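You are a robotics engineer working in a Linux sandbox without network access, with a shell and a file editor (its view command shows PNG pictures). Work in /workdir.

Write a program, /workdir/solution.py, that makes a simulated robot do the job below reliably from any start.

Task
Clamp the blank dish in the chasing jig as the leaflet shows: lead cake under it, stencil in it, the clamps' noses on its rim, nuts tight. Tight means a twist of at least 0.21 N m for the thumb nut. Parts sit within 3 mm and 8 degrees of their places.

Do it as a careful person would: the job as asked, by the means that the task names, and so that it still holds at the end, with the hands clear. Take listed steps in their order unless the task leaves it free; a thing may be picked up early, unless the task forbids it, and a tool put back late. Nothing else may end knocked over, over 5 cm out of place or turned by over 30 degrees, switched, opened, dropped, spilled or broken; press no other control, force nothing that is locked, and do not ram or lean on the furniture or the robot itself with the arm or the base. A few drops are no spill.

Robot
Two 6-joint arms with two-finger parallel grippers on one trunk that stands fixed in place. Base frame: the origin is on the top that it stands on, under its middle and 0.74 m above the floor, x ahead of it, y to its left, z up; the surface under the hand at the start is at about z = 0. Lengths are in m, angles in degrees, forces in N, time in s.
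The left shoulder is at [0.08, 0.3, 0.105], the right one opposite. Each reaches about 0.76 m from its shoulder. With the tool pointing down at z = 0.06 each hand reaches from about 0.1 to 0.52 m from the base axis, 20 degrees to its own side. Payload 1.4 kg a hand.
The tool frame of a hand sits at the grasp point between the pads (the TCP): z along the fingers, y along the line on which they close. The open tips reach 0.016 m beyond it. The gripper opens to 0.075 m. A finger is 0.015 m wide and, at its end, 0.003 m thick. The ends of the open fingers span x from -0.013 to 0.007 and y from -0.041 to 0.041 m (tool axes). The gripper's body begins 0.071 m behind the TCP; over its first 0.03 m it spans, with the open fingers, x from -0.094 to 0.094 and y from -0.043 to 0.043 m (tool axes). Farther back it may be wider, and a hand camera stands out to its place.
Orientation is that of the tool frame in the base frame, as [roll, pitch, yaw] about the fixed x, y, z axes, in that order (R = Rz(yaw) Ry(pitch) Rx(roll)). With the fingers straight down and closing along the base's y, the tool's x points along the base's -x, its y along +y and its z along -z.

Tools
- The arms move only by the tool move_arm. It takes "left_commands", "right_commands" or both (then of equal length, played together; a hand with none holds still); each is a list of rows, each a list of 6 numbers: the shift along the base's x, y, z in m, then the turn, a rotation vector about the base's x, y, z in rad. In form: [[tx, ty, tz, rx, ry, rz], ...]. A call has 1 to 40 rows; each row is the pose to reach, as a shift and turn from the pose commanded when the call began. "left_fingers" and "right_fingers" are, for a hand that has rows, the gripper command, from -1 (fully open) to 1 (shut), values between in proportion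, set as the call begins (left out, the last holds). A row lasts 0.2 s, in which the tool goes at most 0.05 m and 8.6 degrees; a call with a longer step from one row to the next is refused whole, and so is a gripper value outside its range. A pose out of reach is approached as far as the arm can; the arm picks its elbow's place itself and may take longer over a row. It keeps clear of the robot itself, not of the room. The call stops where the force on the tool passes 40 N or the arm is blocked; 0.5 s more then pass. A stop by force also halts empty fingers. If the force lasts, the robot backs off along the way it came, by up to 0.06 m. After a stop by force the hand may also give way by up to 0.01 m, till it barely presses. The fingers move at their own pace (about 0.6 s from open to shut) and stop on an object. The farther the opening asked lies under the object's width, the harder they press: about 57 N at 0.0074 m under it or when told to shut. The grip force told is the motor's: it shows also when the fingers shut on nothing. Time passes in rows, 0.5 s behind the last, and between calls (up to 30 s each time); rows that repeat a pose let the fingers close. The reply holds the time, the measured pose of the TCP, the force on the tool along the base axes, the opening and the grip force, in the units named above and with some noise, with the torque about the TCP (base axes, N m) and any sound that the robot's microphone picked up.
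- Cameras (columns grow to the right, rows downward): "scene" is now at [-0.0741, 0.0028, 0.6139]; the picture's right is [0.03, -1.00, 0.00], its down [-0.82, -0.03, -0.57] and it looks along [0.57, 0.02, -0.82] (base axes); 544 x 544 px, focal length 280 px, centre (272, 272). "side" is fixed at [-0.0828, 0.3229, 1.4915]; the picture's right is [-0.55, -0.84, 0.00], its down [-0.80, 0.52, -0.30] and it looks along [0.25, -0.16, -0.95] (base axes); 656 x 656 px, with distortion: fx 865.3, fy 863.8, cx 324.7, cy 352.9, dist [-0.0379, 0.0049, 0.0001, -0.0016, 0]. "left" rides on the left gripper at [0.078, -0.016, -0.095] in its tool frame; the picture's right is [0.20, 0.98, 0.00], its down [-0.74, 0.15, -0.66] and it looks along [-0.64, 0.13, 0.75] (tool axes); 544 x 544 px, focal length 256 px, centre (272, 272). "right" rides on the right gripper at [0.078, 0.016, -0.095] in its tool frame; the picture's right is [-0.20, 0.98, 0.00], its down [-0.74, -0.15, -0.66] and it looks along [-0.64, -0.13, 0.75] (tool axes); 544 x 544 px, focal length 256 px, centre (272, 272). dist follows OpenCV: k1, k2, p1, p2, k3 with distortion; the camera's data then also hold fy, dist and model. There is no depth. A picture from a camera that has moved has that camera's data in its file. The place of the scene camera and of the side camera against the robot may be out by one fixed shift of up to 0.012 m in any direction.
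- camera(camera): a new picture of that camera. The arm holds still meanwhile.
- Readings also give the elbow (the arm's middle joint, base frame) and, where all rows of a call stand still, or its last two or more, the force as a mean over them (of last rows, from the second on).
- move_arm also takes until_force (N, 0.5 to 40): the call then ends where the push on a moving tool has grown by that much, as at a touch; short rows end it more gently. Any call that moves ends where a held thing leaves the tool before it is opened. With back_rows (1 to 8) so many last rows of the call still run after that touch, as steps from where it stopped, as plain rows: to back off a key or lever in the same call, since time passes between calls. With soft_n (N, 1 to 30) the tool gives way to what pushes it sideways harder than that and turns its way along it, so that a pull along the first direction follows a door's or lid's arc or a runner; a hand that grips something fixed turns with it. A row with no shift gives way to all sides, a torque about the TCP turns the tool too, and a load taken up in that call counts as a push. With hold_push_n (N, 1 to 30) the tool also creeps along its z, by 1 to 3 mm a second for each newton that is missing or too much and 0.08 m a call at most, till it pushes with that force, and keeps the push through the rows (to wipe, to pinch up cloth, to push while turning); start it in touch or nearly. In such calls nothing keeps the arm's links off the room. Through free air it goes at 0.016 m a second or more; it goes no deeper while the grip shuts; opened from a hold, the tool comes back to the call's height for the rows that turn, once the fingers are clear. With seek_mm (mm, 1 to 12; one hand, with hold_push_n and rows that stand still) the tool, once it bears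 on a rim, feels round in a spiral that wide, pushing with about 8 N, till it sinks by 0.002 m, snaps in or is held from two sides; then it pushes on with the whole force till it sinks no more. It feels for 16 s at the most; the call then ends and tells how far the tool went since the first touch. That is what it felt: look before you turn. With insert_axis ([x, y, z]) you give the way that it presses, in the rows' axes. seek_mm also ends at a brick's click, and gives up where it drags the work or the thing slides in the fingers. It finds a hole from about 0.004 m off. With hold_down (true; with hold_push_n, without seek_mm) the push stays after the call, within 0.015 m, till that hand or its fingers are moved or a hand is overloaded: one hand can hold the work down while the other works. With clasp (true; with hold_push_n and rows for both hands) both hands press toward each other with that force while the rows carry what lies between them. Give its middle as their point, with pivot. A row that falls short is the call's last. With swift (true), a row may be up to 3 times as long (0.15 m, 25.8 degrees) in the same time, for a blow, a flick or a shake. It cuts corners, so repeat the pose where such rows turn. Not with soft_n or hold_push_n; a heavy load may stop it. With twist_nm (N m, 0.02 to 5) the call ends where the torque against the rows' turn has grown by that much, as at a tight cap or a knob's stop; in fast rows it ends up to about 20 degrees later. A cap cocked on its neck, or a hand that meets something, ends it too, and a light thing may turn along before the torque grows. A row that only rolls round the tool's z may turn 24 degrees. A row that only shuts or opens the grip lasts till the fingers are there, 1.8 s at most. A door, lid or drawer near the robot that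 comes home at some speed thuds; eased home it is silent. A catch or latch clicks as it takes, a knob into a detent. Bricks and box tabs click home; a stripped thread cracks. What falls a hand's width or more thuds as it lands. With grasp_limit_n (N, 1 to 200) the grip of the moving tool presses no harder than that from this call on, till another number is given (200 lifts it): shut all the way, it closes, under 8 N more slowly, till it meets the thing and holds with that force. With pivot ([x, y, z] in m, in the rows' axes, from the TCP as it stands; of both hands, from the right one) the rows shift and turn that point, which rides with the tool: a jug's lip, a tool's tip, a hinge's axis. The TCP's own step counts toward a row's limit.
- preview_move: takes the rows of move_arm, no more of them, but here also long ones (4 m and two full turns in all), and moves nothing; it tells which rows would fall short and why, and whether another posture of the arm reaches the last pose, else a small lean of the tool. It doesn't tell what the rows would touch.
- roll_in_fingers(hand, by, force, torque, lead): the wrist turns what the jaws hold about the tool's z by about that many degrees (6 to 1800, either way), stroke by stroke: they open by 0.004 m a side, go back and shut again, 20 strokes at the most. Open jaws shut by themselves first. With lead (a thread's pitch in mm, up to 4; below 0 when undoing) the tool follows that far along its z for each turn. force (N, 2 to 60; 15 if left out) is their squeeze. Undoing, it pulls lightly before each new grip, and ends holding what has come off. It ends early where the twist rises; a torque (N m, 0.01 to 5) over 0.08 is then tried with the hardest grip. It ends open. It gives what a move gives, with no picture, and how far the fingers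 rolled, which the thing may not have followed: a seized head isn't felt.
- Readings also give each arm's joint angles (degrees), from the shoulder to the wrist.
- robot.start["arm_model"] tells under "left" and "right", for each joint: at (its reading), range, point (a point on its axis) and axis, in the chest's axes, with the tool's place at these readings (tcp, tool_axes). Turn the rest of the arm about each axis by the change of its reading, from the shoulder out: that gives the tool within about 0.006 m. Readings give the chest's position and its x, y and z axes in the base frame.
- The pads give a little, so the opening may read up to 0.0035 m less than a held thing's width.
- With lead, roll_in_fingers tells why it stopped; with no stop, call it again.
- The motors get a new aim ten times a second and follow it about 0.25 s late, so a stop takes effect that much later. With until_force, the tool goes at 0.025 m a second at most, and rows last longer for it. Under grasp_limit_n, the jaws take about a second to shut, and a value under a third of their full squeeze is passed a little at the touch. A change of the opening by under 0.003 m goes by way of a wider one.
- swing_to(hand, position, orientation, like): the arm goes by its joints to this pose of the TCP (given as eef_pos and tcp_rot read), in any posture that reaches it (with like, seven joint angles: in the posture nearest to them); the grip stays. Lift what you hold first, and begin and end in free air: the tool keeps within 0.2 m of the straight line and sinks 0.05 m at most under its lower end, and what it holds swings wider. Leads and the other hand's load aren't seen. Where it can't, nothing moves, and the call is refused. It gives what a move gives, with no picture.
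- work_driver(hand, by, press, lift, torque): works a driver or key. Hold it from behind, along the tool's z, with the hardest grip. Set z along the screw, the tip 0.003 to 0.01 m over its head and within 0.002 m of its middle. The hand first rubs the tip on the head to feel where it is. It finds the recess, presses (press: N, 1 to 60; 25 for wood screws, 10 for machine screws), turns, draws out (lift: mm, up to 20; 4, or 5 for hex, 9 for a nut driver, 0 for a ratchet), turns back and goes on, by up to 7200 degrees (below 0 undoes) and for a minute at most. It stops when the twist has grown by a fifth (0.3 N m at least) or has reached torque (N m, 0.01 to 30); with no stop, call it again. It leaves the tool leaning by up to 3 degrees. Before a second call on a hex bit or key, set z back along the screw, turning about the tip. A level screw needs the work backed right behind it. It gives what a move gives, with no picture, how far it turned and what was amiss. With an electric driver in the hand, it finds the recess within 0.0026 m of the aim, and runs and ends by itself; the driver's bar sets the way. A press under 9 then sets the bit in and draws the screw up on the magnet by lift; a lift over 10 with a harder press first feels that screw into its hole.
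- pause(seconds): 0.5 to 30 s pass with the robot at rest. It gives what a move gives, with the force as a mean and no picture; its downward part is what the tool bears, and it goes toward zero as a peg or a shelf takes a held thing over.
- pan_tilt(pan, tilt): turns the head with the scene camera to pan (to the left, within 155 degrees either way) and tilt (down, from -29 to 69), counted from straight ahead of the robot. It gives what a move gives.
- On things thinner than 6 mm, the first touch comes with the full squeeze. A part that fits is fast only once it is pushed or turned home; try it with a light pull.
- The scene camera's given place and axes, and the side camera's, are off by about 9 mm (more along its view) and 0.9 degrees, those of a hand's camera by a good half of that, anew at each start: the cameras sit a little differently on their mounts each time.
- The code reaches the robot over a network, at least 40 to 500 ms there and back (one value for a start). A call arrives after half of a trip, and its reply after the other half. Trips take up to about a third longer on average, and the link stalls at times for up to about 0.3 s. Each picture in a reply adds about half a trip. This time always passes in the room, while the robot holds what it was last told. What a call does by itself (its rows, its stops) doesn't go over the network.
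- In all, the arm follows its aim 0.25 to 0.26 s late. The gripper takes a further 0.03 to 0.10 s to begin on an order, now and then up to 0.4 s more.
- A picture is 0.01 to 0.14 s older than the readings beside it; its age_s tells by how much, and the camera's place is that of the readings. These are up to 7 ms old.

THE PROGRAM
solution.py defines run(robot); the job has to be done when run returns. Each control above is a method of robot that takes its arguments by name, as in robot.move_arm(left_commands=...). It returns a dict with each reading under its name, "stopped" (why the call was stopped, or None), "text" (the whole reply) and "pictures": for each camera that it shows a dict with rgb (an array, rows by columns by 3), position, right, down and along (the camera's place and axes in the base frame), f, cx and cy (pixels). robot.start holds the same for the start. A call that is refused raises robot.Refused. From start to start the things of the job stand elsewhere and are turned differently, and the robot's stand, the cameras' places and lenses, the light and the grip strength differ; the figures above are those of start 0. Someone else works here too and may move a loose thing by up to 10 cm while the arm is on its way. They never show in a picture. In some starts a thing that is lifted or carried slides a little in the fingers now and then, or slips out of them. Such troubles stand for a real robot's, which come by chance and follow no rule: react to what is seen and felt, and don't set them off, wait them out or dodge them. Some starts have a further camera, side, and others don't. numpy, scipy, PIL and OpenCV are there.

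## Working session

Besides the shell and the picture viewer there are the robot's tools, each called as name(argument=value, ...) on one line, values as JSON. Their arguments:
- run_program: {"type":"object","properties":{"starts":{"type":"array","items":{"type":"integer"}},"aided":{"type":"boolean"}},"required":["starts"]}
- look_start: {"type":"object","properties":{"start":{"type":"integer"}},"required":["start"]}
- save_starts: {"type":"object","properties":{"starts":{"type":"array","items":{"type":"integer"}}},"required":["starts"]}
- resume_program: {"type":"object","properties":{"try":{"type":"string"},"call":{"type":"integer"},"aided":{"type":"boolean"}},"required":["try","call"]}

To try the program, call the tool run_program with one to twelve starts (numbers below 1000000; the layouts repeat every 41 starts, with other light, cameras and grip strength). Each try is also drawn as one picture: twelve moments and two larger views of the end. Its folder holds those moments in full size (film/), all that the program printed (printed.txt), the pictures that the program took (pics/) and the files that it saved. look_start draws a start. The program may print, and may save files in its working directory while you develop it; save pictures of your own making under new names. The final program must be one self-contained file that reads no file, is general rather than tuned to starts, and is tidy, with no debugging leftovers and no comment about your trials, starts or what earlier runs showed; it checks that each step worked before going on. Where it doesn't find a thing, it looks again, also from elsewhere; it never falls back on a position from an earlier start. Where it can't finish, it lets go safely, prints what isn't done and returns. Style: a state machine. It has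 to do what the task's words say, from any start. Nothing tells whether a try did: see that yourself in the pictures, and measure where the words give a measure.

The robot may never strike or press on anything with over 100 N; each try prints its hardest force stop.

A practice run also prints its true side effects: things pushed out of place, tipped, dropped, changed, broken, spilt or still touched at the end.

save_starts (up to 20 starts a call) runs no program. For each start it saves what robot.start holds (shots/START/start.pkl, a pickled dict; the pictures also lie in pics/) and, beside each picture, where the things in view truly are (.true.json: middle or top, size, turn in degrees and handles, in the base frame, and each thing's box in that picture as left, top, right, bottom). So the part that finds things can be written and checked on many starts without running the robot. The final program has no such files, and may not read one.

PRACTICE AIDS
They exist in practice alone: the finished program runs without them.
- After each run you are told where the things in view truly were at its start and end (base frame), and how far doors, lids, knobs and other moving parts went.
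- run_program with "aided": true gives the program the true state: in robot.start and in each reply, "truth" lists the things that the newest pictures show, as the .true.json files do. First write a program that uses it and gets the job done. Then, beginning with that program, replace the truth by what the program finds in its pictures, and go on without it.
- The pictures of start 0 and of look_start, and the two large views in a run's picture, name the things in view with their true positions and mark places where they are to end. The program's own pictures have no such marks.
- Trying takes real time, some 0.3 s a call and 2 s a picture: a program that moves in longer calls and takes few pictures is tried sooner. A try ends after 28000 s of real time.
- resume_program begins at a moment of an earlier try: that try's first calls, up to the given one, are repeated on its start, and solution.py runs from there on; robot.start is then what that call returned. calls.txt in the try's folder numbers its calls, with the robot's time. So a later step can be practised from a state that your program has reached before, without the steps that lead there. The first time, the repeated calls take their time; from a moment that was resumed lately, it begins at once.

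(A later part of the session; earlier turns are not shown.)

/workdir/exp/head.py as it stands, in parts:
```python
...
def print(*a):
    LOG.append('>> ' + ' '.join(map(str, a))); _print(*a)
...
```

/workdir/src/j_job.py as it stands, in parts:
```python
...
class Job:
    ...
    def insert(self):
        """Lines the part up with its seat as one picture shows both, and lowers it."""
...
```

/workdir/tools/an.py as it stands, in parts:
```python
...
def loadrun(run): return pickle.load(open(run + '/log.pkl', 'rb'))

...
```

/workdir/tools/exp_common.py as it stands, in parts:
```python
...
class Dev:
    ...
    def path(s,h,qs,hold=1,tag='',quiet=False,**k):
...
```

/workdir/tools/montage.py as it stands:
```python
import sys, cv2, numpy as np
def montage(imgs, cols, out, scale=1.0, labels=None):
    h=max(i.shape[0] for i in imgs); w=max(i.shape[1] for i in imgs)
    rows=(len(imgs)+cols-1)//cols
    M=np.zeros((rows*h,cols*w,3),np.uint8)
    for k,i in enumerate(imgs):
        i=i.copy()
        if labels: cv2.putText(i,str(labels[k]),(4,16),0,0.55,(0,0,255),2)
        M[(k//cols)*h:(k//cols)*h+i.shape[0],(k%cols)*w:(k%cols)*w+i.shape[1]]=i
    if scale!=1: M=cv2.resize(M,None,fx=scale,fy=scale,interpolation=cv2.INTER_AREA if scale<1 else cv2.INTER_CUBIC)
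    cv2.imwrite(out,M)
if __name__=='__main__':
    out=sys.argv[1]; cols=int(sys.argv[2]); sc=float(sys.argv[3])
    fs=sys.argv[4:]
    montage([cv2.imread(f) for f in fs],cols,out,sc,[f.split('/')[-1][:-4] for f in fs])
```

```bash
cd /workdir && cat src/h_plan.py src/i_world.py
```

```text
# ---------------------------------------------------------------- planning

Seat = namedtuple('Seat', 'kind pose')
Grip = namedtuple('Grip', 'tool width opening cost')
Plan = namedtuple('Plan', 'cost arm grip tool spot')
NO_PLAN = Plan(np.inf, None, None, None, None)
Stroke = namedtuple('Stroke', 'arm grip turns')

STUDS = [flat(0, 0, turn * DEG) @ flat(STUD_CIRCLE, 0, np.pi) for turn in (0, 120, 240)]
SEATS = [Seat(kind, frame(height * MM * UP)) for kind, height in (('cake', 16), ('dish', 25.5), ('stencil', 34))] \
    + [Seat(kind, raised(stud, height * MM)) for kind, height in (('clamp', 56), ('nut', 76)) for stud in STUDS]
TURNS = frame(axes=rz(np.arange(0, 360, 15) * DEG))
PAD = np.array([-2.0, 0.0, 8.0]) * MM
HOVER = 55 * MM
RELAY_COST, DRAG_COST = 6.0, 22.0
STROKE_STEP = 7.5 * DEG

# Where a part is gripped, in mm and degrees: y, the fingertips' height, the heading and the roll
# of the jaws, the part's width there, the opening and an extra cost.
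GRIP_SITES = {'cake': [(0, 5.5, 0, 0, 55, 73, 0)],
              'dish': [(66.5 * side, 13, 0, -9 * side, 4.5, 28, 0) for side in (1, -1)],
              'stencil': [(0, 20, 0, 0, 20.5, 42, 0)],
              'clamp': [(0, 3, heading, 0, 19.5, 35, 0) for heading in (0, 180)]
              + [(0, 3, heading, 0, 50.5, 68, 3) for heading in (-90, 90)],
              'nut': [(0, 3.5, 0, 0, 26.3, 43, 0)]}


def grip_at(site, lean, spin=0):
    y, height, heading, roll, width, opening, cost = site
    axes = rx(roll * DEG) @ downward(heading * DEG, lean * DEG) @ rz(spin * DEG)
    lowest = min(((finger_sections(0, side)[0] - PAD) @ axes[2]).min() for side in (1, -1))
    tool = frame((0, y * MM, height * MM - lowest), axes) @ frame(-PAD)
    return Grip(tool, width * MM, opening * MM, cost + (lean / 20) ** 2)


LEANS = (-40, -30, -20, -10, 0, 10, 20, 28, 35, 42, 48, 54)
GRIPS = {kind: [grip_at(site, lean) for site in sites for lean in LEANS] for kind, sites in GRIP_SITES.items()}
# Where shut fingertips press on a part to drag it, in mm: ahead of its middle, and how high.
DRAG_SITES = {'cake': (10, 14), 'dish': (30, 8), 'stencil': (46, 2), 'clamp': (0, 12), 'nut': (0, 15)}
# How they lean for that, and how the hand is spun about them: on its side it reaches farther.
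PRESS_ANGLES = [(lean, 0) for lean in (-30, -15, 0, 15, 30)] + list(itertools.product((30, 42, 54), (-80, 80)))
TOPPLE_HEIGHTS = {'clamp': 7, 'nut': 13}


def resting(pose):
    """A part's pose as it was seen, with the height put right if it lies on the bench."""
    return raised(pose, -pose[2, 3]) if pose[2, 3] < 11 * MM else pose


def alike(kind, pose):
    """The poses in which a part lies as it does at the given one."""
    return pose[..., None, :, :] @ (TURNS[:1] if kind == 'clamp' else TURNS)


def backed(tool, height):
    """The tool lifted off its work, and drawn back a little where it reaches far over the table."""
    along = tool[..., :3, 2] * [1, 1, 0]
    slanted = (np.linalg.norm(along, axis=-1) > 0.4) & (tool[..., 2, 3] < 45 * MM)
    return shifted(tool, height * (UP - 0.6 * along * slanted[..., None]))


def posture_cost(q):
    margins = np.maximum(np.minimum(q - LOWEST, HIGHEST - q), 1e-3)
    cost = ((4 * DEG / margins) ** 2).sum(-1) + (q[..., 4] / DEG / 50) ** 2 + (q[..., 5] / DEG / 130) ** 2
    return np.where(usable(q), cost + (12 * DEG / margins[..., 2]) ** 2, np.inf)


def holding_costs(arm, grips, poses, blocks=None):
    """What it costs to hold a part at each pose with each grip; without blocks, by reach alone."""
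    costs = []
    for grip in grips:
        tools = poses @ grip.tool
        low, high = arm.joints_for(tools), arm.joints_for(backed(tools, HOVER))
        cost = (posture_cost(low) + posture_cost(high)) / 2 + grip.cost
        able = np.isfinite(cost)
        if blocks is not None and able.any():
            space = Space(arm, blocks, grip.opening)
            gap, height, body = np.minimum(space.clearance(low[able]), space.clearance(high[able]) - 3 * MM)
            cramp = (7 * MM / np.maximum(gap, 1e-6)) ** 2 + (np.maximum(30 * MM - body, 0) / (7 * MM)) ** 2
            cost[able] += np.where((gap > 1.5 * MM) & (height > 0.5 * MM) & (body > 0), cramp, np.inf)
        costs.append(cost)
    return np.array(costs)


def relay_spots(world, part):
    """Free places on the bench around the jig."""
    local = np.array(list(itertools.product(np.arange(-0.28, 0.26, 0.035), np.arange(-0.47, 0.48, 0.035), [0.0])))
    places = apply(world.jig, local)
    return frame(places[gaps(world.blocks(but=part), places + 8 * MM * UP) > RADII[part.kind] + 25 * MM])


def plan_move(world, part, goal):
    """The cheapest way to take a part to its goal, straight or by putting it down and gripping anew."""
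    kind, poses, picks, puts = part.kind, alike(part.kind, resting(part.pose)), {}, {}
    blocks = {arm: world.blocks(but=part, mover=arm) for arm in world.arms}
    for arm in world.arms:
        costs = holding_costs(arm, GRIPS[kind], poses, blocks[arm])
        finals = holding_costs(arm, GRIPS[kind], alike(kind, goal), blocks[arm]).min(1)
        for index, (grip, cost, final) in enumerate(zip(GRIPS[kind], costs, finals)):
            tools = poses @ grip.tool
            cost = cost + 0.3 * np.linalg.norm(arm.joints_for(backed(tools, HOVER)) - arm.joints, axis=1)
            cost += sum(2.0 for tried in part.failures if tried.arm is arm and tried.grip is grip)
            if np.isfinite(cost.min()):
                picks[arm, index] = Plan(cost.min(), arm, grip, tools[cost.argmin()], None)
            if np.isfinite(final) and (kind != 'clamp' or grip.width < 30 * MM):
                puts[arm, index] = final + (np.linalg.norm(grip.tool[:2, 2]) / 0.42) ** 4
    plans = [picks[key]._replace(cost=picks[key].cost + puts[key]) for key in picks if key in puts]
    best = min(plans, key=lambda plan: plan.cost, default=NO_PLAN)
    relay_cost = RELAY_COST * (1 + part.relays)
    if not picks or not puts or best.cost < relay_cost + min(p.cost for p in picks.values()) + min(puts.values()):
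        return best

    def relay_costs(spots, checked):
        """For each spot and turn, the cost of coming by it, and for each pick that of getting there."""
        turned = spots[:, None] @ TURNS
        stay = {(arm, index): holding_costs(arm, [GRIPS[kind][index]], turned, blocks[arm] if checked else None)[0]
                for arm, index in {**picks, **puts}}
        first = np.array([picks[key].cost + stay[key] for key in picks])
        second = np.min([puts[key] + stay[key] for key in puts], 0)
        detour = sum(np.linalg.norm(spots[:, :2, 3] - end[:2, 3], axis=1) for end in (part.pose, goal))
        second = second if kind == 'clamp' else second.min(1, keepdims=True)
        return first.min(0) + second + relay_cost + 2 * detour[:, None], first

    spots = relay_spots(world, part)
    hopes = relay_costs(spots, False)[0].min(1)
    for tried, index in enumerate(np.argsort(hopes)):
        if hopes[index] + 0.2 * tried >= best.cost:
            break
        (totals,), first = relay_costs(spots[index:index + 1], True)
        turn = totals.argmin()
        if totals[turn] < best.cost:
            pick = list(picks.values())[first[:, 0, turn].argmin()]
            best = pick._replace(cost=totals[turn], spot=spots[index] @ TURNS[turn])
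    return best


def plan_drag(world, part):
    """The cheapest way to drag a part that cannot be gripped to where it can, with the fingers trailing."""
    best, pose, (ahead, height) = NO_PLAN, resting(part.pose), DRAG_SITES[part.kind]
    presses = [grip_at((0, height, 0, 0, 0, 0, 0), *angles) for angles in PRESS_ANGLES]
    pointing = np.array([(TURNS @ press.tool)[:, :3, 2] for press in presses])
    blocks = {arm: world.blocks(but=part, mover=arm) for arm in world.arms}
    for way, length in itertools.product(TURNS[::2, :3, 0], (50 * MM, 90 * MM)):
        start, spot = frame(pose[:3, 3] + ahead * MM * way), shifted(pose, length * way)
        track = np.linspace(pose[:3, 3], spot[:3, 3], 6) + 8 * MM * UP
        room = gaps(world.blocks(but=part), track) - RADII[part.kind]
        if room.min() < min(room[0], 10 * MM) - 1 * MM or not on_bench(world.jig, spot[:3, 3] + 60 * MM * way):
            continue
        later = DRAG_COST + 4 * len(part.failures) + min(
            holding_costs(arm, GRIPS[part.kind], alike(part.kind, spot), blocks[arm]).min() for arm in world.arms)
        for arm in world.arms if later < best.cost else ():
            costs = sum(holding_costs(arm, presses, end @ TURNS, blocks[arm]) for end in (start, shifted(start, length * way)))
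            costs = np.where(pointing @ way < 0.1, later + costs, np.inf)
            index, turn = np.unravel_index(costs.argmin(), costs.shape)
            if costs.min() < best.cost:
                best = Plan(costs.min(), arm, presses[index], start @ TURNS[turn] @ presses[index].tool, spot)
    return best


def plan_topple(world, part):
    """The cheapest way to push over a part that lies on its side, with the flank of the shut fingers."""
    best, pose = NO_PLAN, resting(part.pose)
    pushes = [grip_at((0, TOPPLE_HEIGHTS[part.kind], heading, 0, 0, 0, 0), lean) for heading in (0, 180) for lean in LEANS]
    for arm, way in itertools.product(world.arms, (pose[:3, 1], -pose[:3, 1])):
        blocks, start = world.blocks(but=part, mover=arm), shifted(pose, -17 * MM * way)
        spot = shifted(pose, 16 * MM * way)
        costs = holding_costs(arm, pushes, np.array([start, shifted(start, topple_stroke(way))]), blocks).sum(1)
        costs += 20 * ramp(-gaps(blocks, spot[:3, 3] + 8 * MM * UP), -25 * MM, -10 * MM)
        costs += sum(3.0 for tried in part.failures if tried.arm is arm and tried.spot is not None
                     and apart(tried.spot, spot) < 10 * MM)
        if costs.min() < best.cost:
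            best = Plan(costs.min(), arm, pushes[costs.argmin()], start @ pushes[costs.argmin()].tool, spot)
    return best


def topple_stroke(way):
    """The fingertips rise as they push, so that their friction helps the part over."""
    return 28 * MM * way + 18 * MM * UP


def nearest_spot(world, arm, part, grip):
    """A free spot close by on which the arm can put down what it holds."""
    spots, blocks = relay_spots(world, part), world.blocks(part, arm)
    hopes = holding_costs(arm, [grip], spots[:, None] @ TURNS)[0].min(1) + [20 * apart(arm.pose, spot) for spot in spots]
    spots = spots[np.argsort(hopes)[:30]]
    costs = holding_costs(arm, [grip], spots[:, None] @ TURNS, blocks)[0] + [[20 * apart(arm.pose, spot)] for spot in spots]
    if not np.isfinite(costs.min()):
        raise Trouble(f'there is no place to put the {part.kind} down')
    index, turn = np.unravel_index(costs.argmin(), costs.shape)
    return spots[index] @ TURNS[turn]


def plan_stroke(world, nut, place):
    """The arm, the grip and the headings, in clockwise order, that turn a nut best."""
    turns, options = np.arange(2 * np.pi, -2 * np.pi, -STROKE_STEP), []
    poses = frame(place, rz(turns))
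    for arm in world.arms:
        blocks = world.blocks(but=nut, mover=arm)
        for lean in range(-30, 36, 5):
            grip = grip_at((0, 0, 0, 0, 26.3, 44, 0), lean)
            q = arm.joints_for(poses @ grip.tool)
            able = usable(q, 5 * DEG) & usable(arm.joints_for(raised(poses @ grip.tool, 28 * MM)), 1 * DEG) \
                & (q[:, 2] > 30 * DEG)
            able[able] = (Space(arm, blocks, grip.opening).clearance(q[able]).T > [4.5 * MM, 0, 15 * MM]).all(1)
            for (run,) in ndimage.find_objects(ndimage.label(able)[0]):
                spare = max(run.stop - run.start - 28, 0) // 2
                run = slice(run.start + spare, run.stop - spare)
                options.append((3 * (run.stop - run.start) - abs(lean), Stroke(arm, grip, turns[run])))
    options = [option for option in options if len(option[1].turns) > 4]
    if not options:
        raise Trouble('no arm can turn the nut')
    return max(options, key=lambda option: option[0])[1]


def steepness(camera, place):
    """The sine of the angle at which a camera looks down on a place."""
    return unit(camera[..., :3, 3] - place)[..., 2]


def viewpoints(space, target, near, far, count=2500):
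    """Free joints from which the hand's camera has the target in the open part of its picture."""
    arm, (x, y, _) = space.arm, target - base_of(space.arm.name)
    heading, lean, roll = RANDOM.uniform([-100, -30, -20], [100, 45, 20], (count, 3)).T * DEG
    axes = downward(np.arctan2(y, x) + heading, lean) @ rx(roll)
    sight = unit(RANDOM.uniform([-0.2, -0.5, 1], [0.2, -0.25, 1], (count, 3))) * RANDOM.uniform(near, far, (count, 1))
    q = arm.joints_for(frame(target - np.einsum('nij,nj->ni', axes, apply(arm.mount, sight)), axes))
    q = q[usable(q, 6 * DEG) & (q[:, 2] > 35 * DEG)][:300]
    return q[space.room(q) > 30 * MM]


# ---------------------------------------------------------------- what is known

SURE = 0.42
# Only a large part shows how far away it is, and so how high it lies.
HEIGHT_SPREADS = {'cake': 3 * MM, 'dish': 5 * MM, 'stencil': 5 * MM, 'clamp': 1 * MM, 'nut': 1 * MM}


class Part:
    def __init__(self, kind, fit, distance):
        self.kind, self.pose, self.quality, self.distance = kind, level(fit.pose), fit.quality, distance
        self.origin, self.tipped = self.pose, False
        self.seat, self.failures, self.misses, self.relays = None, [], 0, 0
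        self.turned, self.idle, self.tightenings = 0.0, [], 0

    @property
    def worth(self):
        return self.quality * RADII[self.kind] ** 0.5 / (0.5 + self.distance)


class World:
    """The places of the jig, the leaflet and the parts, as last seen."""

    def __init__(self, arms):
        self.arms, self.parts, self.upset = arms, [], set()
        self.jig = self.leaflet = None
        self.parking = {arm: arm.joints for arm in arms}

    def fixtures(self):
        blocks = MAST + BASES
        if self.jig is not None:
            blocks += jig_blocks(self.jig) + [slab(self.jig, (425, 900), (-2000, 2000), (0, 2000))]
        return blocks + (leaflet_blocks(self.leaflet) if self.leaflet is not None else [])

    def blocks(self, but=None, mover=None):
        """The obstacles for an arm, with the other one parked."""
        blocks = self.fixtures() + [HEAD]
        for part in self.parts:
            blocks += part_blocks(part.kind, resting(part.pose)) if part is not but else []
        for arm in self.arms:
            if mover not in (None, arm):
                blocks += [block._replace(radius=block.radius + SELF_MARGIN, half=block.half + SELF_MARGIN * UP)
                           for block in arm_blocks(arm.name, self.parking[arm])]
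        return blocks

    def limbs(self, but=None):
        return [block for arm in self.arms if arm is not but for block in arm_blocks(arm.name, inverse(arm.name, arm.pose))]

    def loose(self, kind):
        return [part for part in self.parts if part.kind == kind and part.seat is None]

    def seated(self, index):
        return next((part for part in self.parts if part.seat == index), None)

    def forget(self, part):
        self.parts = [other for other in self.parts if other is not part]

    def screened(self, view, but, jig=None):
        """The view with the parts that may stand in front of the wanted one, and with the jig where it shows."""
        view, shift = copy.copy(view), np.eye(4) if jig is None else jig @ inv(self.jig)
        for part in self.parts:
            if part is not but and (part.distance < 0.3 or part.kind == 'dish'):
                view.screens = view.screens + SCREENS[part.kind].moved(shift @ part.pose).solids
        if jig is not None:
            view.screens = view.screens + JIG.moved(jig).solids
        return view

    def locate(self, view, part, reach):
        """Looks for a loose part near its expected place, and tells whether it is there."""
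        view, shape, rise = self.screened(view, part), SHAPES[part.kind], HEIGHT_SPREADS[part.kind]
        spread = spread_of(part.kind, reach, rise, 0.7 * DEG, 15 * DEG)

        def around(pose, turns, distance):
            heights = (0, -1.5 * rise, 1.5 * rise) if RADII[part.kind] > 50 * MM else (0,)
            poses = [resting(level(pose)) @ flat(0, 0, turn * DEG, height) for turn in turns for height in heights]
            return view.search(shape, poses, view.span(pose, distance), spread, keep=8)

        fit = around(part.pose, range(0, 360, 10) if part.kind == 'clamp' else [0], reach)
        if part.kind == 'clamp' and fit.count:
            fit = best_of([fit] + [around(fit.pose, range(end - 8, end + 9, 4), 14 * MM) for end in (0, 180)])
        tipped = find_tipped(view, part.kind, part.pose[:2, 3], reach) if part.kind in self.upset else NO_FIT
        self.last = fit, tipped  #DEV
        fit = best_of([fit, tipped])
        if fit.quality > SURE and fit.share > 0.4:
            part.tipped = fit is tipped
            part.pose, part.quality, part.distance = level(fit.pose), 1.0, view.distance(fit.pose)
            return True
        return False

    def relocate(self, view, looker, part, reach):
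        """Takes in a close look at a part, which is forgotten if it is not there."""
        there = self.locate(view, part, reach)
        if not there:
            self.forget(part)
        self.take_in(view, looker, part)
        return there

    def take_in(self, view, looker=None, keep=None):
        """Brings the loose parts up to date with a picture, unless they were seen from nearer by."""
        view = view.without([outline_of(block) for block in self.fixtures() + self.limbs(looker)])
        for part in list(self.parts):
            if part.seat is None and part is not keep and view.distance(part.pose) < min(part.distance, 0.25):
                shape = SHAPES[part.kind]
                seen = len(self.screened(view, part).edges(shape, part.pose)[0])
                if seen > 0.85 * len(shape.seen_from((inv(part.pose) @ view.pose)[:3, 3])) \
                        and not self.locate(view, part, 25 * MM):
                    self.forget(part)
        for kind, fit in find_parts(view, self.jig, self.upset):
            new = Part(kind, fit, view.distance(fit.pose))
            same = [part for part in self.parts if apart(part.pose, fit.pose) < max(RADII[kind], RADII[part.kind])
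                    + 0.03 * max(new.distance, part.distance) * (part.kind == kind)]
            if all(part is not keep and part.seat is None and new.worth > part.worth for part in same):
                self.parts = [part for part in self.parts if part not in same] + [new]
```

```bash
cd /workdir && cat src/g_find.py; sed -n 268,288p src/j_job.py; for s in 0 4 24; do echo == $s; grep -n -B6 "not where it was" runs/023_start$s/notes.txt | cut -c1-220; done
```

```text
# ---------------------------------------------------------------- finding things

GRID = 2.5 * MM
GRID_X, GRID_Y = np.arange(-0.35, 0.9, GRID), np.arange(-0.95, 0.95, GRID)
CELLS = np.stack(np.broadcast_arrays(GRID_X[:, None], GRID_Y, 0.0), -1)
RADII = {'cake': 28 * MM, 'dish': 70 * MM, 'stencil': 60 * MM, 'clamp': 26 * MM, 'nut': 14 * MM}
HEIGHTS = {'cake': 14 * MM, 'dish': 31 * MM, 'stencil': 36 * MM, 'clamp': 12 * MM, 'nut': 15 * MM}
# A part's patch of colour: its radius, the gap to the bench around it, its height, and the least quality of a fit.
LOOKS = {'dish': (70 * MM, 15 * MM, 22 * MM, 0.6), 'stencil': (60 * MM, 10 * MM, 3 * MM, 0.75),
         'cake': (28 * MM, 5 * MM, 10 * MM, 0.82), 'nut': (14 * MM, 6 * MM, 10 * MM, 0.78),
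         'clamp': (17 * MM, 13 * MM, 11 * MM, 0.62)}
Tones = namedtuple('Tones', 'blue red light known')


def overhead(view, height, within=True):
    """The picture laid on a level plane, as tones against those of the table around."""
    pixels = view.project(CELLS + height * UP)
    known = view.clear(pixels) & within
    red, green, blue = np.moveaxis(np.log(np.maximum(view.sample(pixels), 0) + 4), 2, 0)
    tones = []
    for tone in (blue - (red + green) / 2, red - green, (red + green + blue) / 3):
        tone = np.where(known, tone - np.median(tone[known] if known.any() else tone), 0)
        coarse = np.clip(tone[::4, ::4] * 100 + 128, 0, 255).astype(np.uint8)
        usual = cv2.resize(cv2.medianBlur(coarse, 41), tone.shape[::-1]) / 100 - 1.28
        tones.append(tone - usual)
    return Tones(*tones, known)


def ramp(value, low, high):
    return np.clip((value - low) / (high - low), 0, 1)


def disc_sum(image, radius):
    disc = cv2.getStructuringElement(cv2.MORPH_ELLIPSE, (2 * round(radius / GRID) + 1,) * 2).astype(np.float32)
    return cv2.filter2D(image.astype(np.float32), -1, disc, borderType=cv2.BORDER_CONSTANT), disc.sum()


def patches(like, known, radius, gap, least, rim=12 * MM, most=8):
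    """Places where a disc of that radius has the wanted colour and its surroundings have not."""
    (inner, area), (seen, _) = disc_sum(like * known, radius), disc_sum(known, radius)
    sums = [disc_sum(image, radius + gap + rim)[0] - disc_sum(image, radius + gap)[0] for image in (like * known, known)]
    score = inner / np.maximum(seen, 0.6 * area) - sums[0] / np.maximum(sums[1], 1)
    peaks = (score == ndimage.maximum_filter(score, round(2 * (radius + gap) / GRID))) & (score > least) & (sums[1] > 10)
    return [(GRID_X[i], GRID_Y[j]) for i, j in sorted(zip(*np.nonzero(peaks)), key=lambda p: -score[p])[:most]]


def find_jig(view):
    """The jig is a dark bluish disc."""
    tones = overhead(view, PLATE_TOP)
    like = ramp(tones.blue, 0.1, 0.24) * ramp(-tones.light, 0.1, 0.35)
    spread = (20 * MM, 20 * MM, 4 * MM, 0.5 * DEG, 0.5 * DEG, 6 * DEG)
    return best_of(view.search(JIG, [flat(*place, turn * DEG) for turn in range(-80, 40, 6)], 12, spread, 1, 6)
                   for place in patches(like, tones.known, PLATE_RADIUS, 0, 0.15, most=3))


def find_leaflet(view, jig):
    """The leaflet stands behind the jig and faces it."""
    poses = [jig @ flat(x, y, turn * DEG) for x in (0.23, 0.29, 0.35) for y in (-0.12, -0.04, 0.04, 0.12)
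             for turn in range(-24, 25, 4)]
    return view.search(LEAFLET, poses, 18, (50 * MM, 50 * MM, 5 * MM, 0.7 * DEG, 0.7 * DEG, 6 * DEG), 1, 12)


def spread_of(kind, side, height, tilt, turn):
    return side, side, height, tilt, tilt, turn if kind == 'clamp' else 1e-4


def on_bench(jig, points):
    x, y, _ = np.moveaxis(apply(inv(jig), points), -1, 0)
    return (np.abs(x) < 0.40) & (y > -0.71) & (y < 0.54)


def likeness(kind, tones):
    """How well each cell has the colour of that kind of part."""
    blue, red, light, known = tones
    if kind in ('dish', 'nut'):
        return ramp(-blue, 0.2, 0.45) * (red < 0.42)
    if kind == 'stencil':
        return ramp(red, 0.25, 0.5)
    if kind == 'cake':
        return ramp(blue, 0.08, 0.18) * (light > -0.5)
    return np.maximum(ramp(blue, 0.03, 0.1), ramp(np.abs(light), 0.12, 0.3) * (blue > -0.1)) * (light > -0.6)


def find_tipped(view, kind, place, reach):
    """The best fit of a part that lies on its side."""
    poses = [flat(*place, turn * DEG) for turn in range(0, 360 if kind == 'clamp' else 180, 10)]
    spread = (reach, reach, 1 * MM, 0.7 * DEG, 0.7 * DEG, 15 * DEG)
    return view.search(TIPPED[kind], poses, view.span(poses[0], reach), spread, keep=8)


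def find_parts(view, jig, upset):
    """The parts that a picture shows on the bench, as pairs of kind and fit; upset kinds may be tipped."""
    eye, found = view.pose[:3, 3], []
    within = on_bench(jig, CELLS) & (np.linalg.norm((CELLS - eye)[..., :2], axis=2) < 2.4 * eye[2])
    for kind, (radius, gap, height, least) in LOOKS.items():
        tones = overhead(view, height, within)
        like = likeness(kind, tones)
        places = patches(like, tones.known, radius, gap, 0.2)
        if kind == 'clamp':
            places = patches(-tones.light, tones.known & (tones.blue > -0.2), 3 * MM, 3 * MM, 0.15, 3 * MM, 5) + places
        for place in places:
            if not view.clear(view.project(np.array([*place, height]))):
                continue
            turns = range(0, 360, 15) if kind == 'clamp' else [0]
            span = view.span(flat(*place), 6 * MM + 0.25 * radius)
            fit = view.search(SHAPES[kind], [flat(*place, turn * DEG) for turn in turns], span,
                              spread_of(kind, 15 * MM, 1 * MM, 0.5 * DEG, 15 * DEG))
            if kind in upset:
                fit = best_of([fit, find_tipped(view, kind, place, 15 * MM)])
            inside = np.linalg.norm(CELLS[..., :2] - fit.pose[:2, 3], axis=2) < 0.8 * radius
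            eased = least * (1 - 0.25 * ramp(view.span(fit.pose, radius), 22, 42))
            if fit.quality > eased and fit.share > 0.3 and (like * tones.known)[inside].mean() > 0.25:
                found.append((kind, fit))
                view = view.without([outline_of(block) for block in part_blocks(kind, fit.pose)])
    return found


        def height():
            return (inv(jig @ seat) @ arm.pose @ self.hold)[2, 3]

        arm.follow([arm.dipped(arm.joints, height() - max(entry - 8 * MM, -3 * MM))], False, stride=3 * MM)
        note(self, 'dipped', show(inv(jig @ seat) @ arm.pose @ self.hold))  #DEV
        if kind in ('clamp', 'nut'):
            arm.glide(raised(tool, max(entry - 16 * MM, -4 * MM)), 4 * MM, free=False)
            note(self, 'lower', show(inv(jig @ seat) @ arm.pose @ self.hold))  #DEV
            if height() > entry - 4.5 * MM:
                note(self, 'MISSED', part.misses)  #DEV
                part.misses += 1
                arm.glide(raised(poised, 3 * MM), 6 * MM, free=False)
                if part.misses % len(FEELS):
                    return self.insert
                raise Trouble(f'the {kind} does not go onto the stud')
        if kind == 'clamp':
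            arm.glide(raised(tool, -4 * MM), 4 * MM, free=False)
            note(self, 'down', show(inv(jig @ seat) @ arm.pose @ self.hold))  #DEV
            for turn in (3, 6):
                if height() > 2 * MM:
                    arm.follow([arm.need(jig @ seat @ flat(0, 0, side * turn * DEG, -5 * MM) @ inv(self.hold))
== 0
35-60 t203 topple [-0.2 -1.   0.9] [-0.97  0.25  0.  ]
36-61 t208 withdraw
37-64 t213 choose
38->> truth [('thumb nut', [0.45, -0.32, 0.008], 180)] known True tipped False [0.75, 0.0]
39->> no grip for clamp
40-65 t213 choose
41:>> choose: the nut is not where it was
== 4
25->> choose: the right arm stopped: stopped in row 13 (right hand): the held thing left the tool; the commanded pose is now the measured one
26-45 t148 recover
27->> The clamp has slipped out.
28-47 t152 retrieve
29-50 t155 retrieved False False [ 287.5 -191.8   -2.5] [   0.     0.  -142.8] [0.19, 0.19]
30-50 t155 choose
31:>> choose: the nut is not where it was
== 24
50-93 t296 topple [-0.7 -0.3  0.1] [0.49 0.87 0.  ]
51-94 t301 withdraw
52-97 t305 choose
53->> truth [('thumb nut', [0.197, 0.241, 0.008], 0)] known True tipped False [0.72, 0.53]
54->> no grip for clamp
55-98 t305 choose
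56:>> choose: the nut is not where it was
57-102 t319 recover
58-104 t325 choose
59->> no grip for clamp
60-104 t325 choose
61:>> choose: the nut is not where it was
```

```bash
cd /workdir && cat exp/xtip.py; for s in 0 4 24; do echo == $s; cat runs/023_start$s/notes.txt | cut -c1-200 | tail -42; done
```

```text
_choose = Job.choose
def x_choose(self):
    """Tips clamps and nuts on purpose, then lets the program right them."""
    world = self.world
    self.todo = getattr(self, 'todo', ['clamp', 'nut', 'clamp', 'nut', 'clamp', 'nut'])
    self.tries = getattr(self, 'tries', 0)
    part = getattr(self, 'victim', None)
    if part is not None:
        self.link.picture(self.arm.name)
        print('truth', [(t['name'], t['centre'], t['tilt']) for t in self.link.log[-1][2].get('truth', []) if NAMES.get(t['name']) == part.kind and np.linalg.norm(np.array(t['centre'])[:2] - part.pose[:2, 3]) < 0.08], 'known', part in world.parts, 'tipped', part.tipped, [round(f.quality, 2) for f in world.last])
        near = [p for p in world.loose(part.kind) if apart(p.pose, part.pose) < 0.1]
        self.tries += 1
        if near and self.tries < 5:
            part = self.part = self.victim = min(near, key=lambda p: apart(p.pose, part.pose))
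            if part.tipped or part.distance > 0.3 or part.quality < 1:
                self.plan = self.plan_for(part)
                if self.plan.arm: return self.x_approach
                print('no plan')
    self.victim, self.tries = None, 0
    if not self.todo or self.exhausted: return self.finish
    kind = self.todo.pop(0); self.step = 3 if kind == 'clamp' else 6
    grips = [grip_at(site, lean) for site in GRIP_SITES[kind][-2:] for lean in (-40, -33)]
    best = (np.inf,)
    for p in world.loose(kind):
        for arm in self.arms:
            poses = alike(kind, resting(p.pose)); c = holding_costs(arm, grips, poses, world.blocks(p, arm))
            i, j = np.unravel_index(c.argmin(), c.shape)
            if c.min() < best[0] and p.quality > 0.7: best = (c.min(), p, arm, grips[i], poses[j] @ grips[i].tool)
    if len(best) == 1: print('no grip for', kind); return self.choose
    _, part, arm, grip, tool = best
    self.part, self.arm, self.plan = part, arm, Plan(0, arm, grip, tool, None)
    turn = inv(resting(part.pose)) @ tool
    self.travel(arm, arm.need(backed(tool, HOVER)), FULL_OPENING)
    if not world.relocate(arm.look(), arm, part, 35 * MM): return self.choose
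    self.plan = self.plan._replace(tool=resting(part.pose) @ turn)
    self.grasp()
    axis = np.cross(UP, grip.tool[:3, 2] * [1, 1, 0]); axis = unit(axis)
    rolled = frame(axes=cv2.Rodrigues(axis * 75 * DEG)[0]); centre = HEIGHTS[kind] / 2 * UP
    rolled = frame((19 if kind == 'nut' else 16) * MM * UP) @ rolled @ frame(-centre)
    g = grip._replace(tool=rolled @ grip.tool)
    spots = relay_spots(world, part); spots = spots[gaps(world.blocks(part), spots[:, :3, 3]) > 0.07]
    c = holding_costs(arm, [g], spots[:, None] @ TURNS, None)[0] + RANDOM.uniform(0, 2, (len(spots), len(TURNS)))
    for k in np.argsort(c.ravel())[:200]:
        i, j = np.unravel_index(k, c.shape); spot = spots[i] @ TURNS[j]
        if np.isfinite(holding_costs(arm, [g], spot[None], world.blocks(part, arm))[0, 0]): break
    tool = spot @ g.tool
    self.travel(arm, arm.need(backed(tool, HOVER)))
    arm.glide(tool, 6 * MM, free=False)
    arm.load = self.hold = None
    arm.set_fingers(FULL_OPENING)
    arm.glide(backed(tool, HOVER))
    part.pose = self.victim_pose = spot; world.upset.add(kind); self.victim = part
    return self.retrieve
def x_approach(self):
    state = self.approach()
    return self.choose if state == self.grasp else state
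x_choose.__name__ = 'choose'
Job.choose, Job.x_approach = x_choose, x_approach
== 0
21 t93 jig [337.2  29.3   0. ] [0.  0.  0.2] ['[ 0.2 -0.5  0.5] [-0.2 -0.1 -0.1]', '[-1.2  0.4  0.3] [-0.2  0.   0.1]', '[ 1.5 -4.  -0.2] [-0.2 -0.3 -0.4]', '[ 0.3  1.5 -1. ] [0.2 0.2 0.3]', '[ 0.2 -0
21 t93 survey
27 t110 scene 27 [-2.1  1.9  1.7] [ 0.6  0.5 -0. ] 0.71 648 1.0
29 t116 scene 29 [5.4 2.9 4.9] [-0.5  0.2  0.1] 0.78 653 0.99
33 t128 scene 33 [-3.6  4.4 -1.5] [ 0.1  0.1 -0. ] 0.79 549 0.85
35 t135 scene 35 [5.1 3.1 1.3] [-0.1 -0.   0. ] 0.78 656 1.0
35 t135 ca(124,147 q1.00) cl(386,-238 q0.92) cl(440,-468 q0.92) cl(481,-77 q0.94) di(300,239 q0.93) nu(371,-302 q0.97) nu(228,-184 q1.00) nu(155,-167 q1.00) st(441,428 q1.00)
35 t135 choose
>> no grip for clamp
35 t135 choose
39 t149 locate [ 227.6 -182.6   -1.8] [ 0.  0. -0.] off [ 1.6 -0.6 -2.3] yaw -0 tilt 0
46 t162 shut [ 0.1  0.1 -0.7  0.1  0.3 -0.2] 0.0266
48 t164 hold 48 [ 0.1 -0.  -0.9] [ 0.1 -0.6  0.1] 0.96 57 off [ 2.7 -1.5 -0.9] yaw 0 tilt 1
52 t181 retrieve
54 t183 retrieved True True [ 471.8 -327.    -0.9] [ 0.   0.  75.2] [0.67, 1.0]
54 t183 choose
>> truth [('thumb nut', [0.472, -0.325, 0.013], 90)] known True tipped True [0.67, 1.0]
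55 t183 x_approach
55 t183 plan nut right [ 488.8 -329.4   27.3] [-180.     0.    75.2] 1.8 0.0 [ 456.3 -323.     0. ] [ 0.   0.  75.2]
57 t191 locate [ 472.8 -325.1   -0.5] [ 0.   0.  75.4] off [ 0.8 -0.1 -6. ] yaw -0 tilt 90 True [0.69, 0.0]
57 t191 topple
60 t203 topple [-0.2 -1.   0.9] [-0.97  0.25  0.  ]
61 t208 withdraw
64 t213 choose
>> truth [('thumb nut', [0.45, -0.32, 0.008], 180)] known True tipped False [0.75, 0.0]
>> no grip for clamp
65 t213 choose
>> choose: the nut is not where it was
69 t226 recover
71 t232 choose
>> no grip for clamp
71 t232 choose
75 t238 locate [ 155.8 -166.2   -1.6] [  0.    0.  152.5] off [ 2.8 -1.2 -2.1] yaw 0 tilt 0
80 t248 shut [ 0.9  0.9 -0.4 -0.  -0.2 -0.2] 0.0268
82 t251 hold 82 [-0.7 -0.3  1.3] [-0.1  0.1 -0.1] 0.84 58 off [ 2.5 -0.8 -3.3] yaw -0 tilt 1
86 t268 retrieve
88 t270 retrieved True True [ 507.1 -409.7   -1.3] [ 0.   0.  75.6] [0.82, 0.0]
88 t270 choose
>> truth [('thumb nut', [0.507, -0.408, 0.013], 90)] known True tipped True [0.82, 0.0]
>> no plan
89 t270 finish
>> Not done: a cake is not in its place; a dish is not in its place; a stencil is not in its place; a clamp is not in its place; a clamp is not in its place; a clamp is not in its place; a nut is not 
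== 4
12 t37 view 12 [ -51.    9.   95.   78.  -35. -108.] [334.7 130.3   0. ] [ 0.4 -0.  -0.5] 0.71 475
12 t37 left [ 0.    0.44 -0.07  0.12  1.42  3.3 ] [  0.36   1.85  -3.58   5.72 -16.13] [ 1.6 -3.3 -5.8] [0.2 0.1 0.2] 0.985005795955658
16 t54 view 16 [56. 10. 95. 40. -1. -4.] [331.7 139.2   8.7] [ 1.6 -1.   1.8] 0.68 559
18 t63 view 18 [75. 43. 53. 78. 38. 80.] [338.4 130.    2.6] [ 0.2 -1.  -0.4] 0.54 549
20 t72 view 20 [ 39.  37.  65.  74. -40. -96.] [337.7 129.5   0.5] [ 0.3  0.3 -0.1] 0.7 518
22 t80 view 22 [ 75.  37.  57.  75.  29. -89.] [337.9 127.2  -0.3] [-0.4 -0.  -0.4] 0.76 508
22 t80 right [-0.18  0.2   0.07  0.79  1.03  1.23] [  1.71   2.73  -4.89   4.74 -14.5 ] [-3.3 -4.3  7.5] [ 0.1 -0.3 -0.3] 0.9720189571380615
22 t80 jig [336.9 129.8   0. ] [ 0.   0.  -0.2] ['[-0.6 -0.1  0.2] [-0.2  0.1 -0.1]', '[ 1.1 -0.7 -0.7] [-0.3  0.2 -0.1]', '[-0.2  0.4  0.1] [-0.1 -0.   0. ]', '[0.3 0.2 0.1] [ 0.2  0.  -0. ]', '[-1.1
22 t80 survey
28 t100 scene 28 [-2.1 -2.   4.1] [-0.1 -0.3  0. ] 0.83 375 0.6
30 t106 scene 30 [-2.2 -0.8 -0.5] [ 0.3 -0.2  0. ] 0.78 550 0.85
34 t117 scene 34 [ 0.1 -4.1  3.3] [-0.  -0.2  0. ] 0.8 421 0.67
36 t123 scene 36 [-5.4  0.7 -1.5] [ 0.  -0.1 -0. ] 0.74 649 1.0
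36 t123 ca(181,464 q1.00) cl(235,-314 q0.91) cl(289,-194 q0.92) cl(303,-292 q0.90) di(346,363 q0.98) nu(279,-95 q1.00) nu(338,-84 q1.00) nu(440,-119 q1.00) st(492,589 q0.99)
36 t123 choose
40 t137 locate [ 287.5 -191.8   -2.5] [   0.     0.  -142.8] off [-1.2  1.5 -2.5] yaw 0 tilt 0
42 t141 shut [-0.2  1.8  0.6 -0.3 -0.5 -0.3] 0.0507
44 t144 hold 44 [ 0.7 -0.7 -1.4] [-0.1 -2.2  0.1] 0.88 77 off [-0.5 -0.9  0.1] yaw -0 tilt 1
>> choose: the right arm stopped: stopped in row 13 (right hand): the held thing left the tool; the commanded pose is now the measured one
45 t148 recover
>> The clamp has slipped out.
47 t152 retrieve
50 t155 retrieved False False [ 287.5 -191.8   -2.5] [   0.     0.  -142.8] [0.19, 0.19]
50 t155 choose
>> choose: the nut is not where it was
55 t172 recover
57 t177 choose
>> no grip for clamp
57 t177 choose
59 t179 choose
>> no grip for clamp
59 t179 choose
64 t201 locate [ 438.  -119.2   -2.5] [ 0.  0. -0.] off [-0.  -0.2 -3. ] yaw -0 tilt 0
68 t208 shut [-0.8 -0.5  1.3  0.   0.1 -0.1] 0.0255
70 t211 hold 70 [-1.3 -0.2  0.4] [-0. -0. -0.] 0.84 55 off [-0.3 -3.  -2.7] yaw -0 tilt 1
74 t225 retrieve
76 t227 retrieved True True [ 580.1 -286.3   -1.9] [  0.    0.  106.2] [0.49, 1.0]
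76 t227 choose
>> truth [('thumb nut', [0.583, -0.286, 0.013], 90)] known True tipped True [0.49, 1.0]
>> no plan
77 t227 finish
>> Not done: a cake is not in its place; a dish is not in its place; a stencil is not in its place; a clamp is not in its place; a clamp is not in its place; a clamp is not in its place; a nut is not 
== 24
51 t158 hold 51 [-2.2 -0.7  0.7] [ 0.1 -1.3  0.2] 0.85 60 off [ 0.3  0.2 -3.8] yaw -0 tilt 1
55 t176 retrieve
57 t178 retrieved True True [ 439.3 -370.6   -0.5] [  0.    0.  -88.7] [0.47, 0.75]
57 t178 choose
>> truth [('strap clamp', [0.443, -0.371, 0.01], 90)] known True tipped True [0.47, 0.75]
58 t178 x_approach
58 t178 plan clamp right [ 456.3 -368.2   21.3] [180.    0.   91.3] 0.9 0.0 [ 423.3 -371.     0. ] [  0.    0.  -88.7]
60 t188 locate [ 439.5 -372.    -0.6] [  0.    0.  -90.4] off [-3.5 -0.6 -4.6] yaw -0 tilt 90 True [0.91, 0.0]
60 t188 topple
63 t198 topple [ 0.1  0.2 -1.4] [-1.    0.01  0.  ]
64 t203 withdraw
67 t208 choose
>> truth [('strap clamp', [0.416, -0.371, 0.006], 180)] known True tipped False [0.84, 0.0]
72 t220 locate [ 223.6 -412.5   -1.9] [0. 0. 0.] off [-1.4  3.5 -2.4] yaw 0 tilt 0
74 t224 shut [-0.2 -0.   0.  -0.1 -0.2 -0. ] 0.0251
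76 t227 hold 76 [-3.  -1.2  2.8] [ 0.1 -3.9  0.1] 0.87 53 off [-4.3  3.1 -5.9] yaw 0 tilt 0
81 t250 retrieve
83 t252 retrieved True True [193.3 223.6   0.5] [  0.    0.  149.7] [0.37, 0.99]
83 t252 choose
>> truth [('thumb nut', [0.187, 0.224, 0.013], 90)] known True tipped True [0.37, 0.99]
84 t252 x_approach
84 t252 plan nut left [202.7 237.9  28.6] [180.  -20.  149.7] 5.8 0.0 [185.3 209.8   0. ] [  0.    0.  149.7]
88 t279 locate [188.4 224.3  -0.7] [  0.    0.  150.3] off [ 1.4  0.3 -6.2] yaw 0 tilt 90 True [0.52, 0.81]
88 t279 plan nut left [180.7 209.1  28.6] [180.  -20.  150.3] 8.0 0.0 [196.3 238.2   0. ] [  0.    0.  150.3]
90 t286 locate [187.7 223.6  -0.3] [  0.    0.  150.3] off [ 0.7 -0.4 -5.8] yaw 0 tilt 90 True [0.4, 0.92]
90 t286 topple
93 t296 topple [-0.7 -0.3  0.1] [0.49 0.87 0.  ]
94 t301 withdraw
97 t305 choose
>> truth [('thumb nut', [0.197, 0.241, 0.008], 0)] known True tipped False [0.72, 0.53]
>> no grip for clamp
98 t305 choose
>> choose: the nut is not where it was
102 t319 recover
104 t325 choose
>> no grip for clamp
104 t325 choose
>> choose: the nut is not where it was
108 t334 recover
110 t339 choose
110 t339 finish
>> Not done: a cake is not in its place; a dish is not in its place; a stencil is not in its place; a clamp is not in its place; a clamp is not in its place; a clamp is not in its place; a nut is not 
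```

```bash
cd /workdir && cat tools/an.py; cat tools/sv.py; for s in 0 4 24; do echo == $s; ls runs/023_start$s/pics | grep png | tr '\n' ' '; done
```

```text
import sys, glob, pickle, types
def load_src(pattern='src/[a-z]_*.py'):
    m = types.ModuleType('S'); src = ''.join(open(f).read() for f in sorted(glob.glob('/workdir/' + pattern)))
    exec(compile('VERBOSE=False\nVIEWS=[]\n' + src, 'S', 'exec'), m.__dict__); return m
S = load_src(); globals().update({k: v for k, v in S.__dict__.items() if not k.startswith('__')})
np.set_printoptions(precision=2, suppress=True, linewidth=220)
def rpose(r, h): return frame(r[h + '_eef_pos'], Rotation.from_euler('xyz', r[h + '_tcp_rot'], degrees=True).as_matrix())
def jac(h, q):
    T = forward(h, q); J = np.zeros((6, 6))
    for i in range(6):
        U = forward(h, q + 1e-6 * np.eye(6)[i]); J[:3, i] = (U - T)[:3, 3] / 1e-6; J[3:, i] = turn_of(U[:3, :3] @ T[:3, :3].T) / 1e-6
    return J
def moves(log, h):
    aim = rpose(log[0][2], h); q = inverse(h, aim); out = []
    for i, (c, a, r, p) in enumerate(log):
        if c == 'swing_to' and a['hand'] == h: aim = frame(a['position'], Rotation.from_euler('xyz', a['orientation'], degrees=True).as_matrix())
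        elif c == 'move_arm' and h + '_commands' in a:
            x = np.array(a[h + '_commands'][-1]); aim = frame(aim[:3, 3] + x[:3], Rotation.from_rotvec(x[3:]).as_matrix() @ aim[:3, :3])
        else: continue
        q1 = inverse(h, rpose(r, h))
        out.append(dict(i=i, aim=inverse(h, aim), q=q1, dq=q1 - q, tau=jac(h, q1).T @ np.r_[r[h + '_contact_force'], r[h + '_torque']], r=r, a=a)); q = q1
    return out
from montage import montage
def getview(run, D, index):
    v = [v for v in D['views'] if v['index'] == index][0]
    pic = dict(D['log'][index][3][v['name']]); pic['rgb'] = cv2.imread(picfile(run, D, index))[..., ::-1].copy()
    view = View(pic, v['pose']); view.blocked[385:] = True; view.tool = v['pose'] @ inv(v['mount']); view.joints = v['joints']; view.name = v['name']
    view.screens = fingers_shape(v['width']).moved(view.tool).solids; view.truth = D['log'][index][2].get('truth'); view.width = v['width']; view.index = index
    return view
def draw(view, items=(), z=2, roi=None):
    im = cv2.resize(np.ascontiguousarray(view.rgb[..., ::-1]), None, fx=z, fy=z, interpolation=cv2.INTER_CUBIC)
    for shape, pose, col in items:
        for u, v in view.edges(shape, pose)[1]: cv2.circle(im, (int(((u + 0.5) * z - 0.5) * 16), int(((v + 0.5) * z - 0.5) * 16)), 14, col, -1, cv2.LINE_AA, 4)
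    if roi is not None:
        u, v, s = map(int, roi); im = np.pad(im, ((s * z, s * z), (s * z, s * z), (0, 0)))[max(v, 0) * z:(max(v, 0) + 2 * s) * z, max(u, 0) * z:(max(u, 0) + 2 * s) * z]
    return np.ascontiguousarray(im)

def picfile(run, D, index):
    name = D['log'][index][1]['camera']; calls = [i for i, l in enumerate(D['log']) if l[0] == 'camera' and l[1]['camera'] == name]
    files = sorted(glob.glob(f'{run}/pics/*_{name}.png'), key=lambda f: int(f.split('/')[-1].split('_')[0]))
    return files[len(files) - len(calls) + calls.index(index)]
def loadrun(run): return pickle.load(open(run + '/log.pkl', 'rb'))

NAMES={'lead cake':'cake','blank dish':'dish','scale stencil':'stencil','strap clamp':'clamp','thumb nut':'nut'}
class FakeArm(Arm):
    def __init__(s,name,r=None):
        s.name=name; s.errors=np.zeros(11); s.mount=MOUNTS[name]; s.barred=[]; s.home=np.array([0.5,25,78,76,0,0])*DEG; s.q=np.r_[70*DEG*SIDES[name],TUCKED] if r is None else inverse(name, rpose(r,name))
    joints=property(lambda s:s.q)
def readings_at(D, index):
    return next(l[2] for l in D['log'][index::-1] if 'left_eef_pos' in l[2])
def world_at(D, index, st=None):
    st = st or [s for s in D['states'] if s['n']<=index][-1]
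    arms=[FakeArm(n, readings_at(D,index)) for n in SIDES]
    for a in arms: a.errors = np.r_[st['arms'][a.name]['errors'],0,0][:11]; a.home=st['arms'][a.name]['home']
    w=World(arms); w.jig, w.leaflet = st['jig'], st['leaflet']
    return w, st
def sceneview(run, D, index, error=np.eye(4)):
    pic = dict(D['log'][index][3]['scene']); pic['rgb'] = cv2.imread(picfile(run, D, index))[..., ::-1].copy()
    v = View(pic); v.pose = error @ v.pose; v.index = index
    return v
def true_parts(D, index=None):
    out=[]
    for l in (D['log'] if index is None else D['log'][index:index+1]):
        for t in l[2].get('truth', []):
            if t['name'] in NAMES and not any(k==NAMES[t['name']] and np.linalg.norm(p[:2,3]-t['centre'][:2])<0.01 for k,p in out):
                out.append((NAMES[t['name']], flat(*t['centre'][:2], (t['yaw']+180)*DEG)))
    return out

def full_world(D, index):
    w, st = world_at(D, index)
    w.parking = {a: st['parking'][a.name] for a in w.arms}
    for a in w.arms: a.mount = st['arms'][a.name]['mount']
    for d in st['parts']:
        p = Part.__new__(Part); p.__dict__.update(d); p.failures=[]; w.parts.append(p)
    return w, st
def handview(run, D, index):
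    v = getview(run, D, index)
    v.fingers = [apply(v.tool, np.vstack(pair)) for side in (1, -1) for pair in itertools.pairwise(finger_sections(v.width, side))]
    return v
def show(T): return '%s %s' % (np.round(T[:3, 3] * 1e3, 1), np.round(Rotation.from_matrix(T[:3, :3]).as_euler('xyz', degrees=True), 1))
import sys; sys.path.insert(0,'/workdir/tools')
from an import *
ims=[]
for a in sys.argv[1:]:
    run,idx=a.split(':'); run='/workdir/runs/'+run; D=loadrun(run)
    for i in idx.split(','):
        im=cv2.imread(picfile(run,D,int(i))); cv2.putText(im,run.split('/')[-1]+':'+i,(5,530),0,0.6,(0,255,0),2); ims.append(im)
n=3 if len(ims)>4 else 2
while len(ims)%n: ims.append(np.zeros_like(ims[0]))
cv2.imwrite('/workdir/v/m.png',np.vstack([np.hstack(ims[i:i+n]) for i in range(0,len(ims),n)]))
== 0
000_left.png 000_right.png 000_scene.png 000_side.png 002_scene.png 009_left.png 012_left.png 015_left.png 018_left.png 023_right.png 026_right.png 029_right.png 032_right.png 040_scene.png 042_scene.png 047_scene.png 049_scene.png 052_right.png 054_right.png 065_right.png 073_right.png 074_right.png 076_right.png 085_right.png 086_right.png 089_right.png 091_right.png 096_right.png 098_right.png 106_right.png 113_right.png 114_right.png == 4
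000_left.png 000_right.png 000_scene.png 000_side.png 002_scene.png 009_left.png 011_left.png 014_left.png 017_left.png 023_right.png 026_right.png 029_right.png 032_right.png 040_scene.png 043_scene.png 048_scene.png 050_scene.png 053_right.png 055_right.png 060_right.png 067_right.png 071_right.png 074_right.png 078_right.png 082_right.png 085_right.png 092_right.png 099_right.png 100_right.png == 24
000_left.png 000_right.png 000_scene.png 000_side.png 002_scene.png 010_left.png 013_left.png 016_left.png 019_left.png 026_right.png 029_right.png 032_right.png 035_right.png 043_scene.png 045_scene.png 050_scene.png 052_scene.png 055_right.png 057_right.png 068_right.png 076_right.png 077_right.png 080_right.png 088_right.png 089_right.png 092_right.png 094_right.png 099_right.png 108_right.png 109_right.png 114_left.png 117_left.png 125_left.png 126_left.png 128_left.png 131_left.png 135_left.png 137_left.png 
```

```bash
cd /workdir && export OMP_NUM_THREADS=1 OPENBLAS_NUM_THREADS=1 && python3 - <<'E'
import sys; sys.path.insert(0,'tools')
from an import *
for s,lo,hi in ((0,65,70),(4,50,56),(24,98,109)):
    D=loadrun(f'runs/023_start{s}')
    print(s,[(i,D['log'][i][0]) for i in range(lo,hi)])
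E
python3 tools/sv.py 023_start0:69 023_start4:55 023_start24:102,108
```

```text
0 [(65, 'camera'), (66, 'move_arm'), (67, 'camera'), (68, 'move_arm'), (69, 'camera')]
4 [(50, 'camera'), (51, 'move_arm'), (52, 'move_arm'), (53, 'camera'), (54, 'move_arm'), (55, 'camera')]
24 [(98, 'camera'), (99, 'move_arm'), (100, 'camera'), (101, 'move_arm'), (102, 'camera'), (103, 'move_arm'), (104, 'move_arm'), (105, 'move_arm'), (106, 'camera'), (107, 'move_arm'), (108, 'camera')]
```

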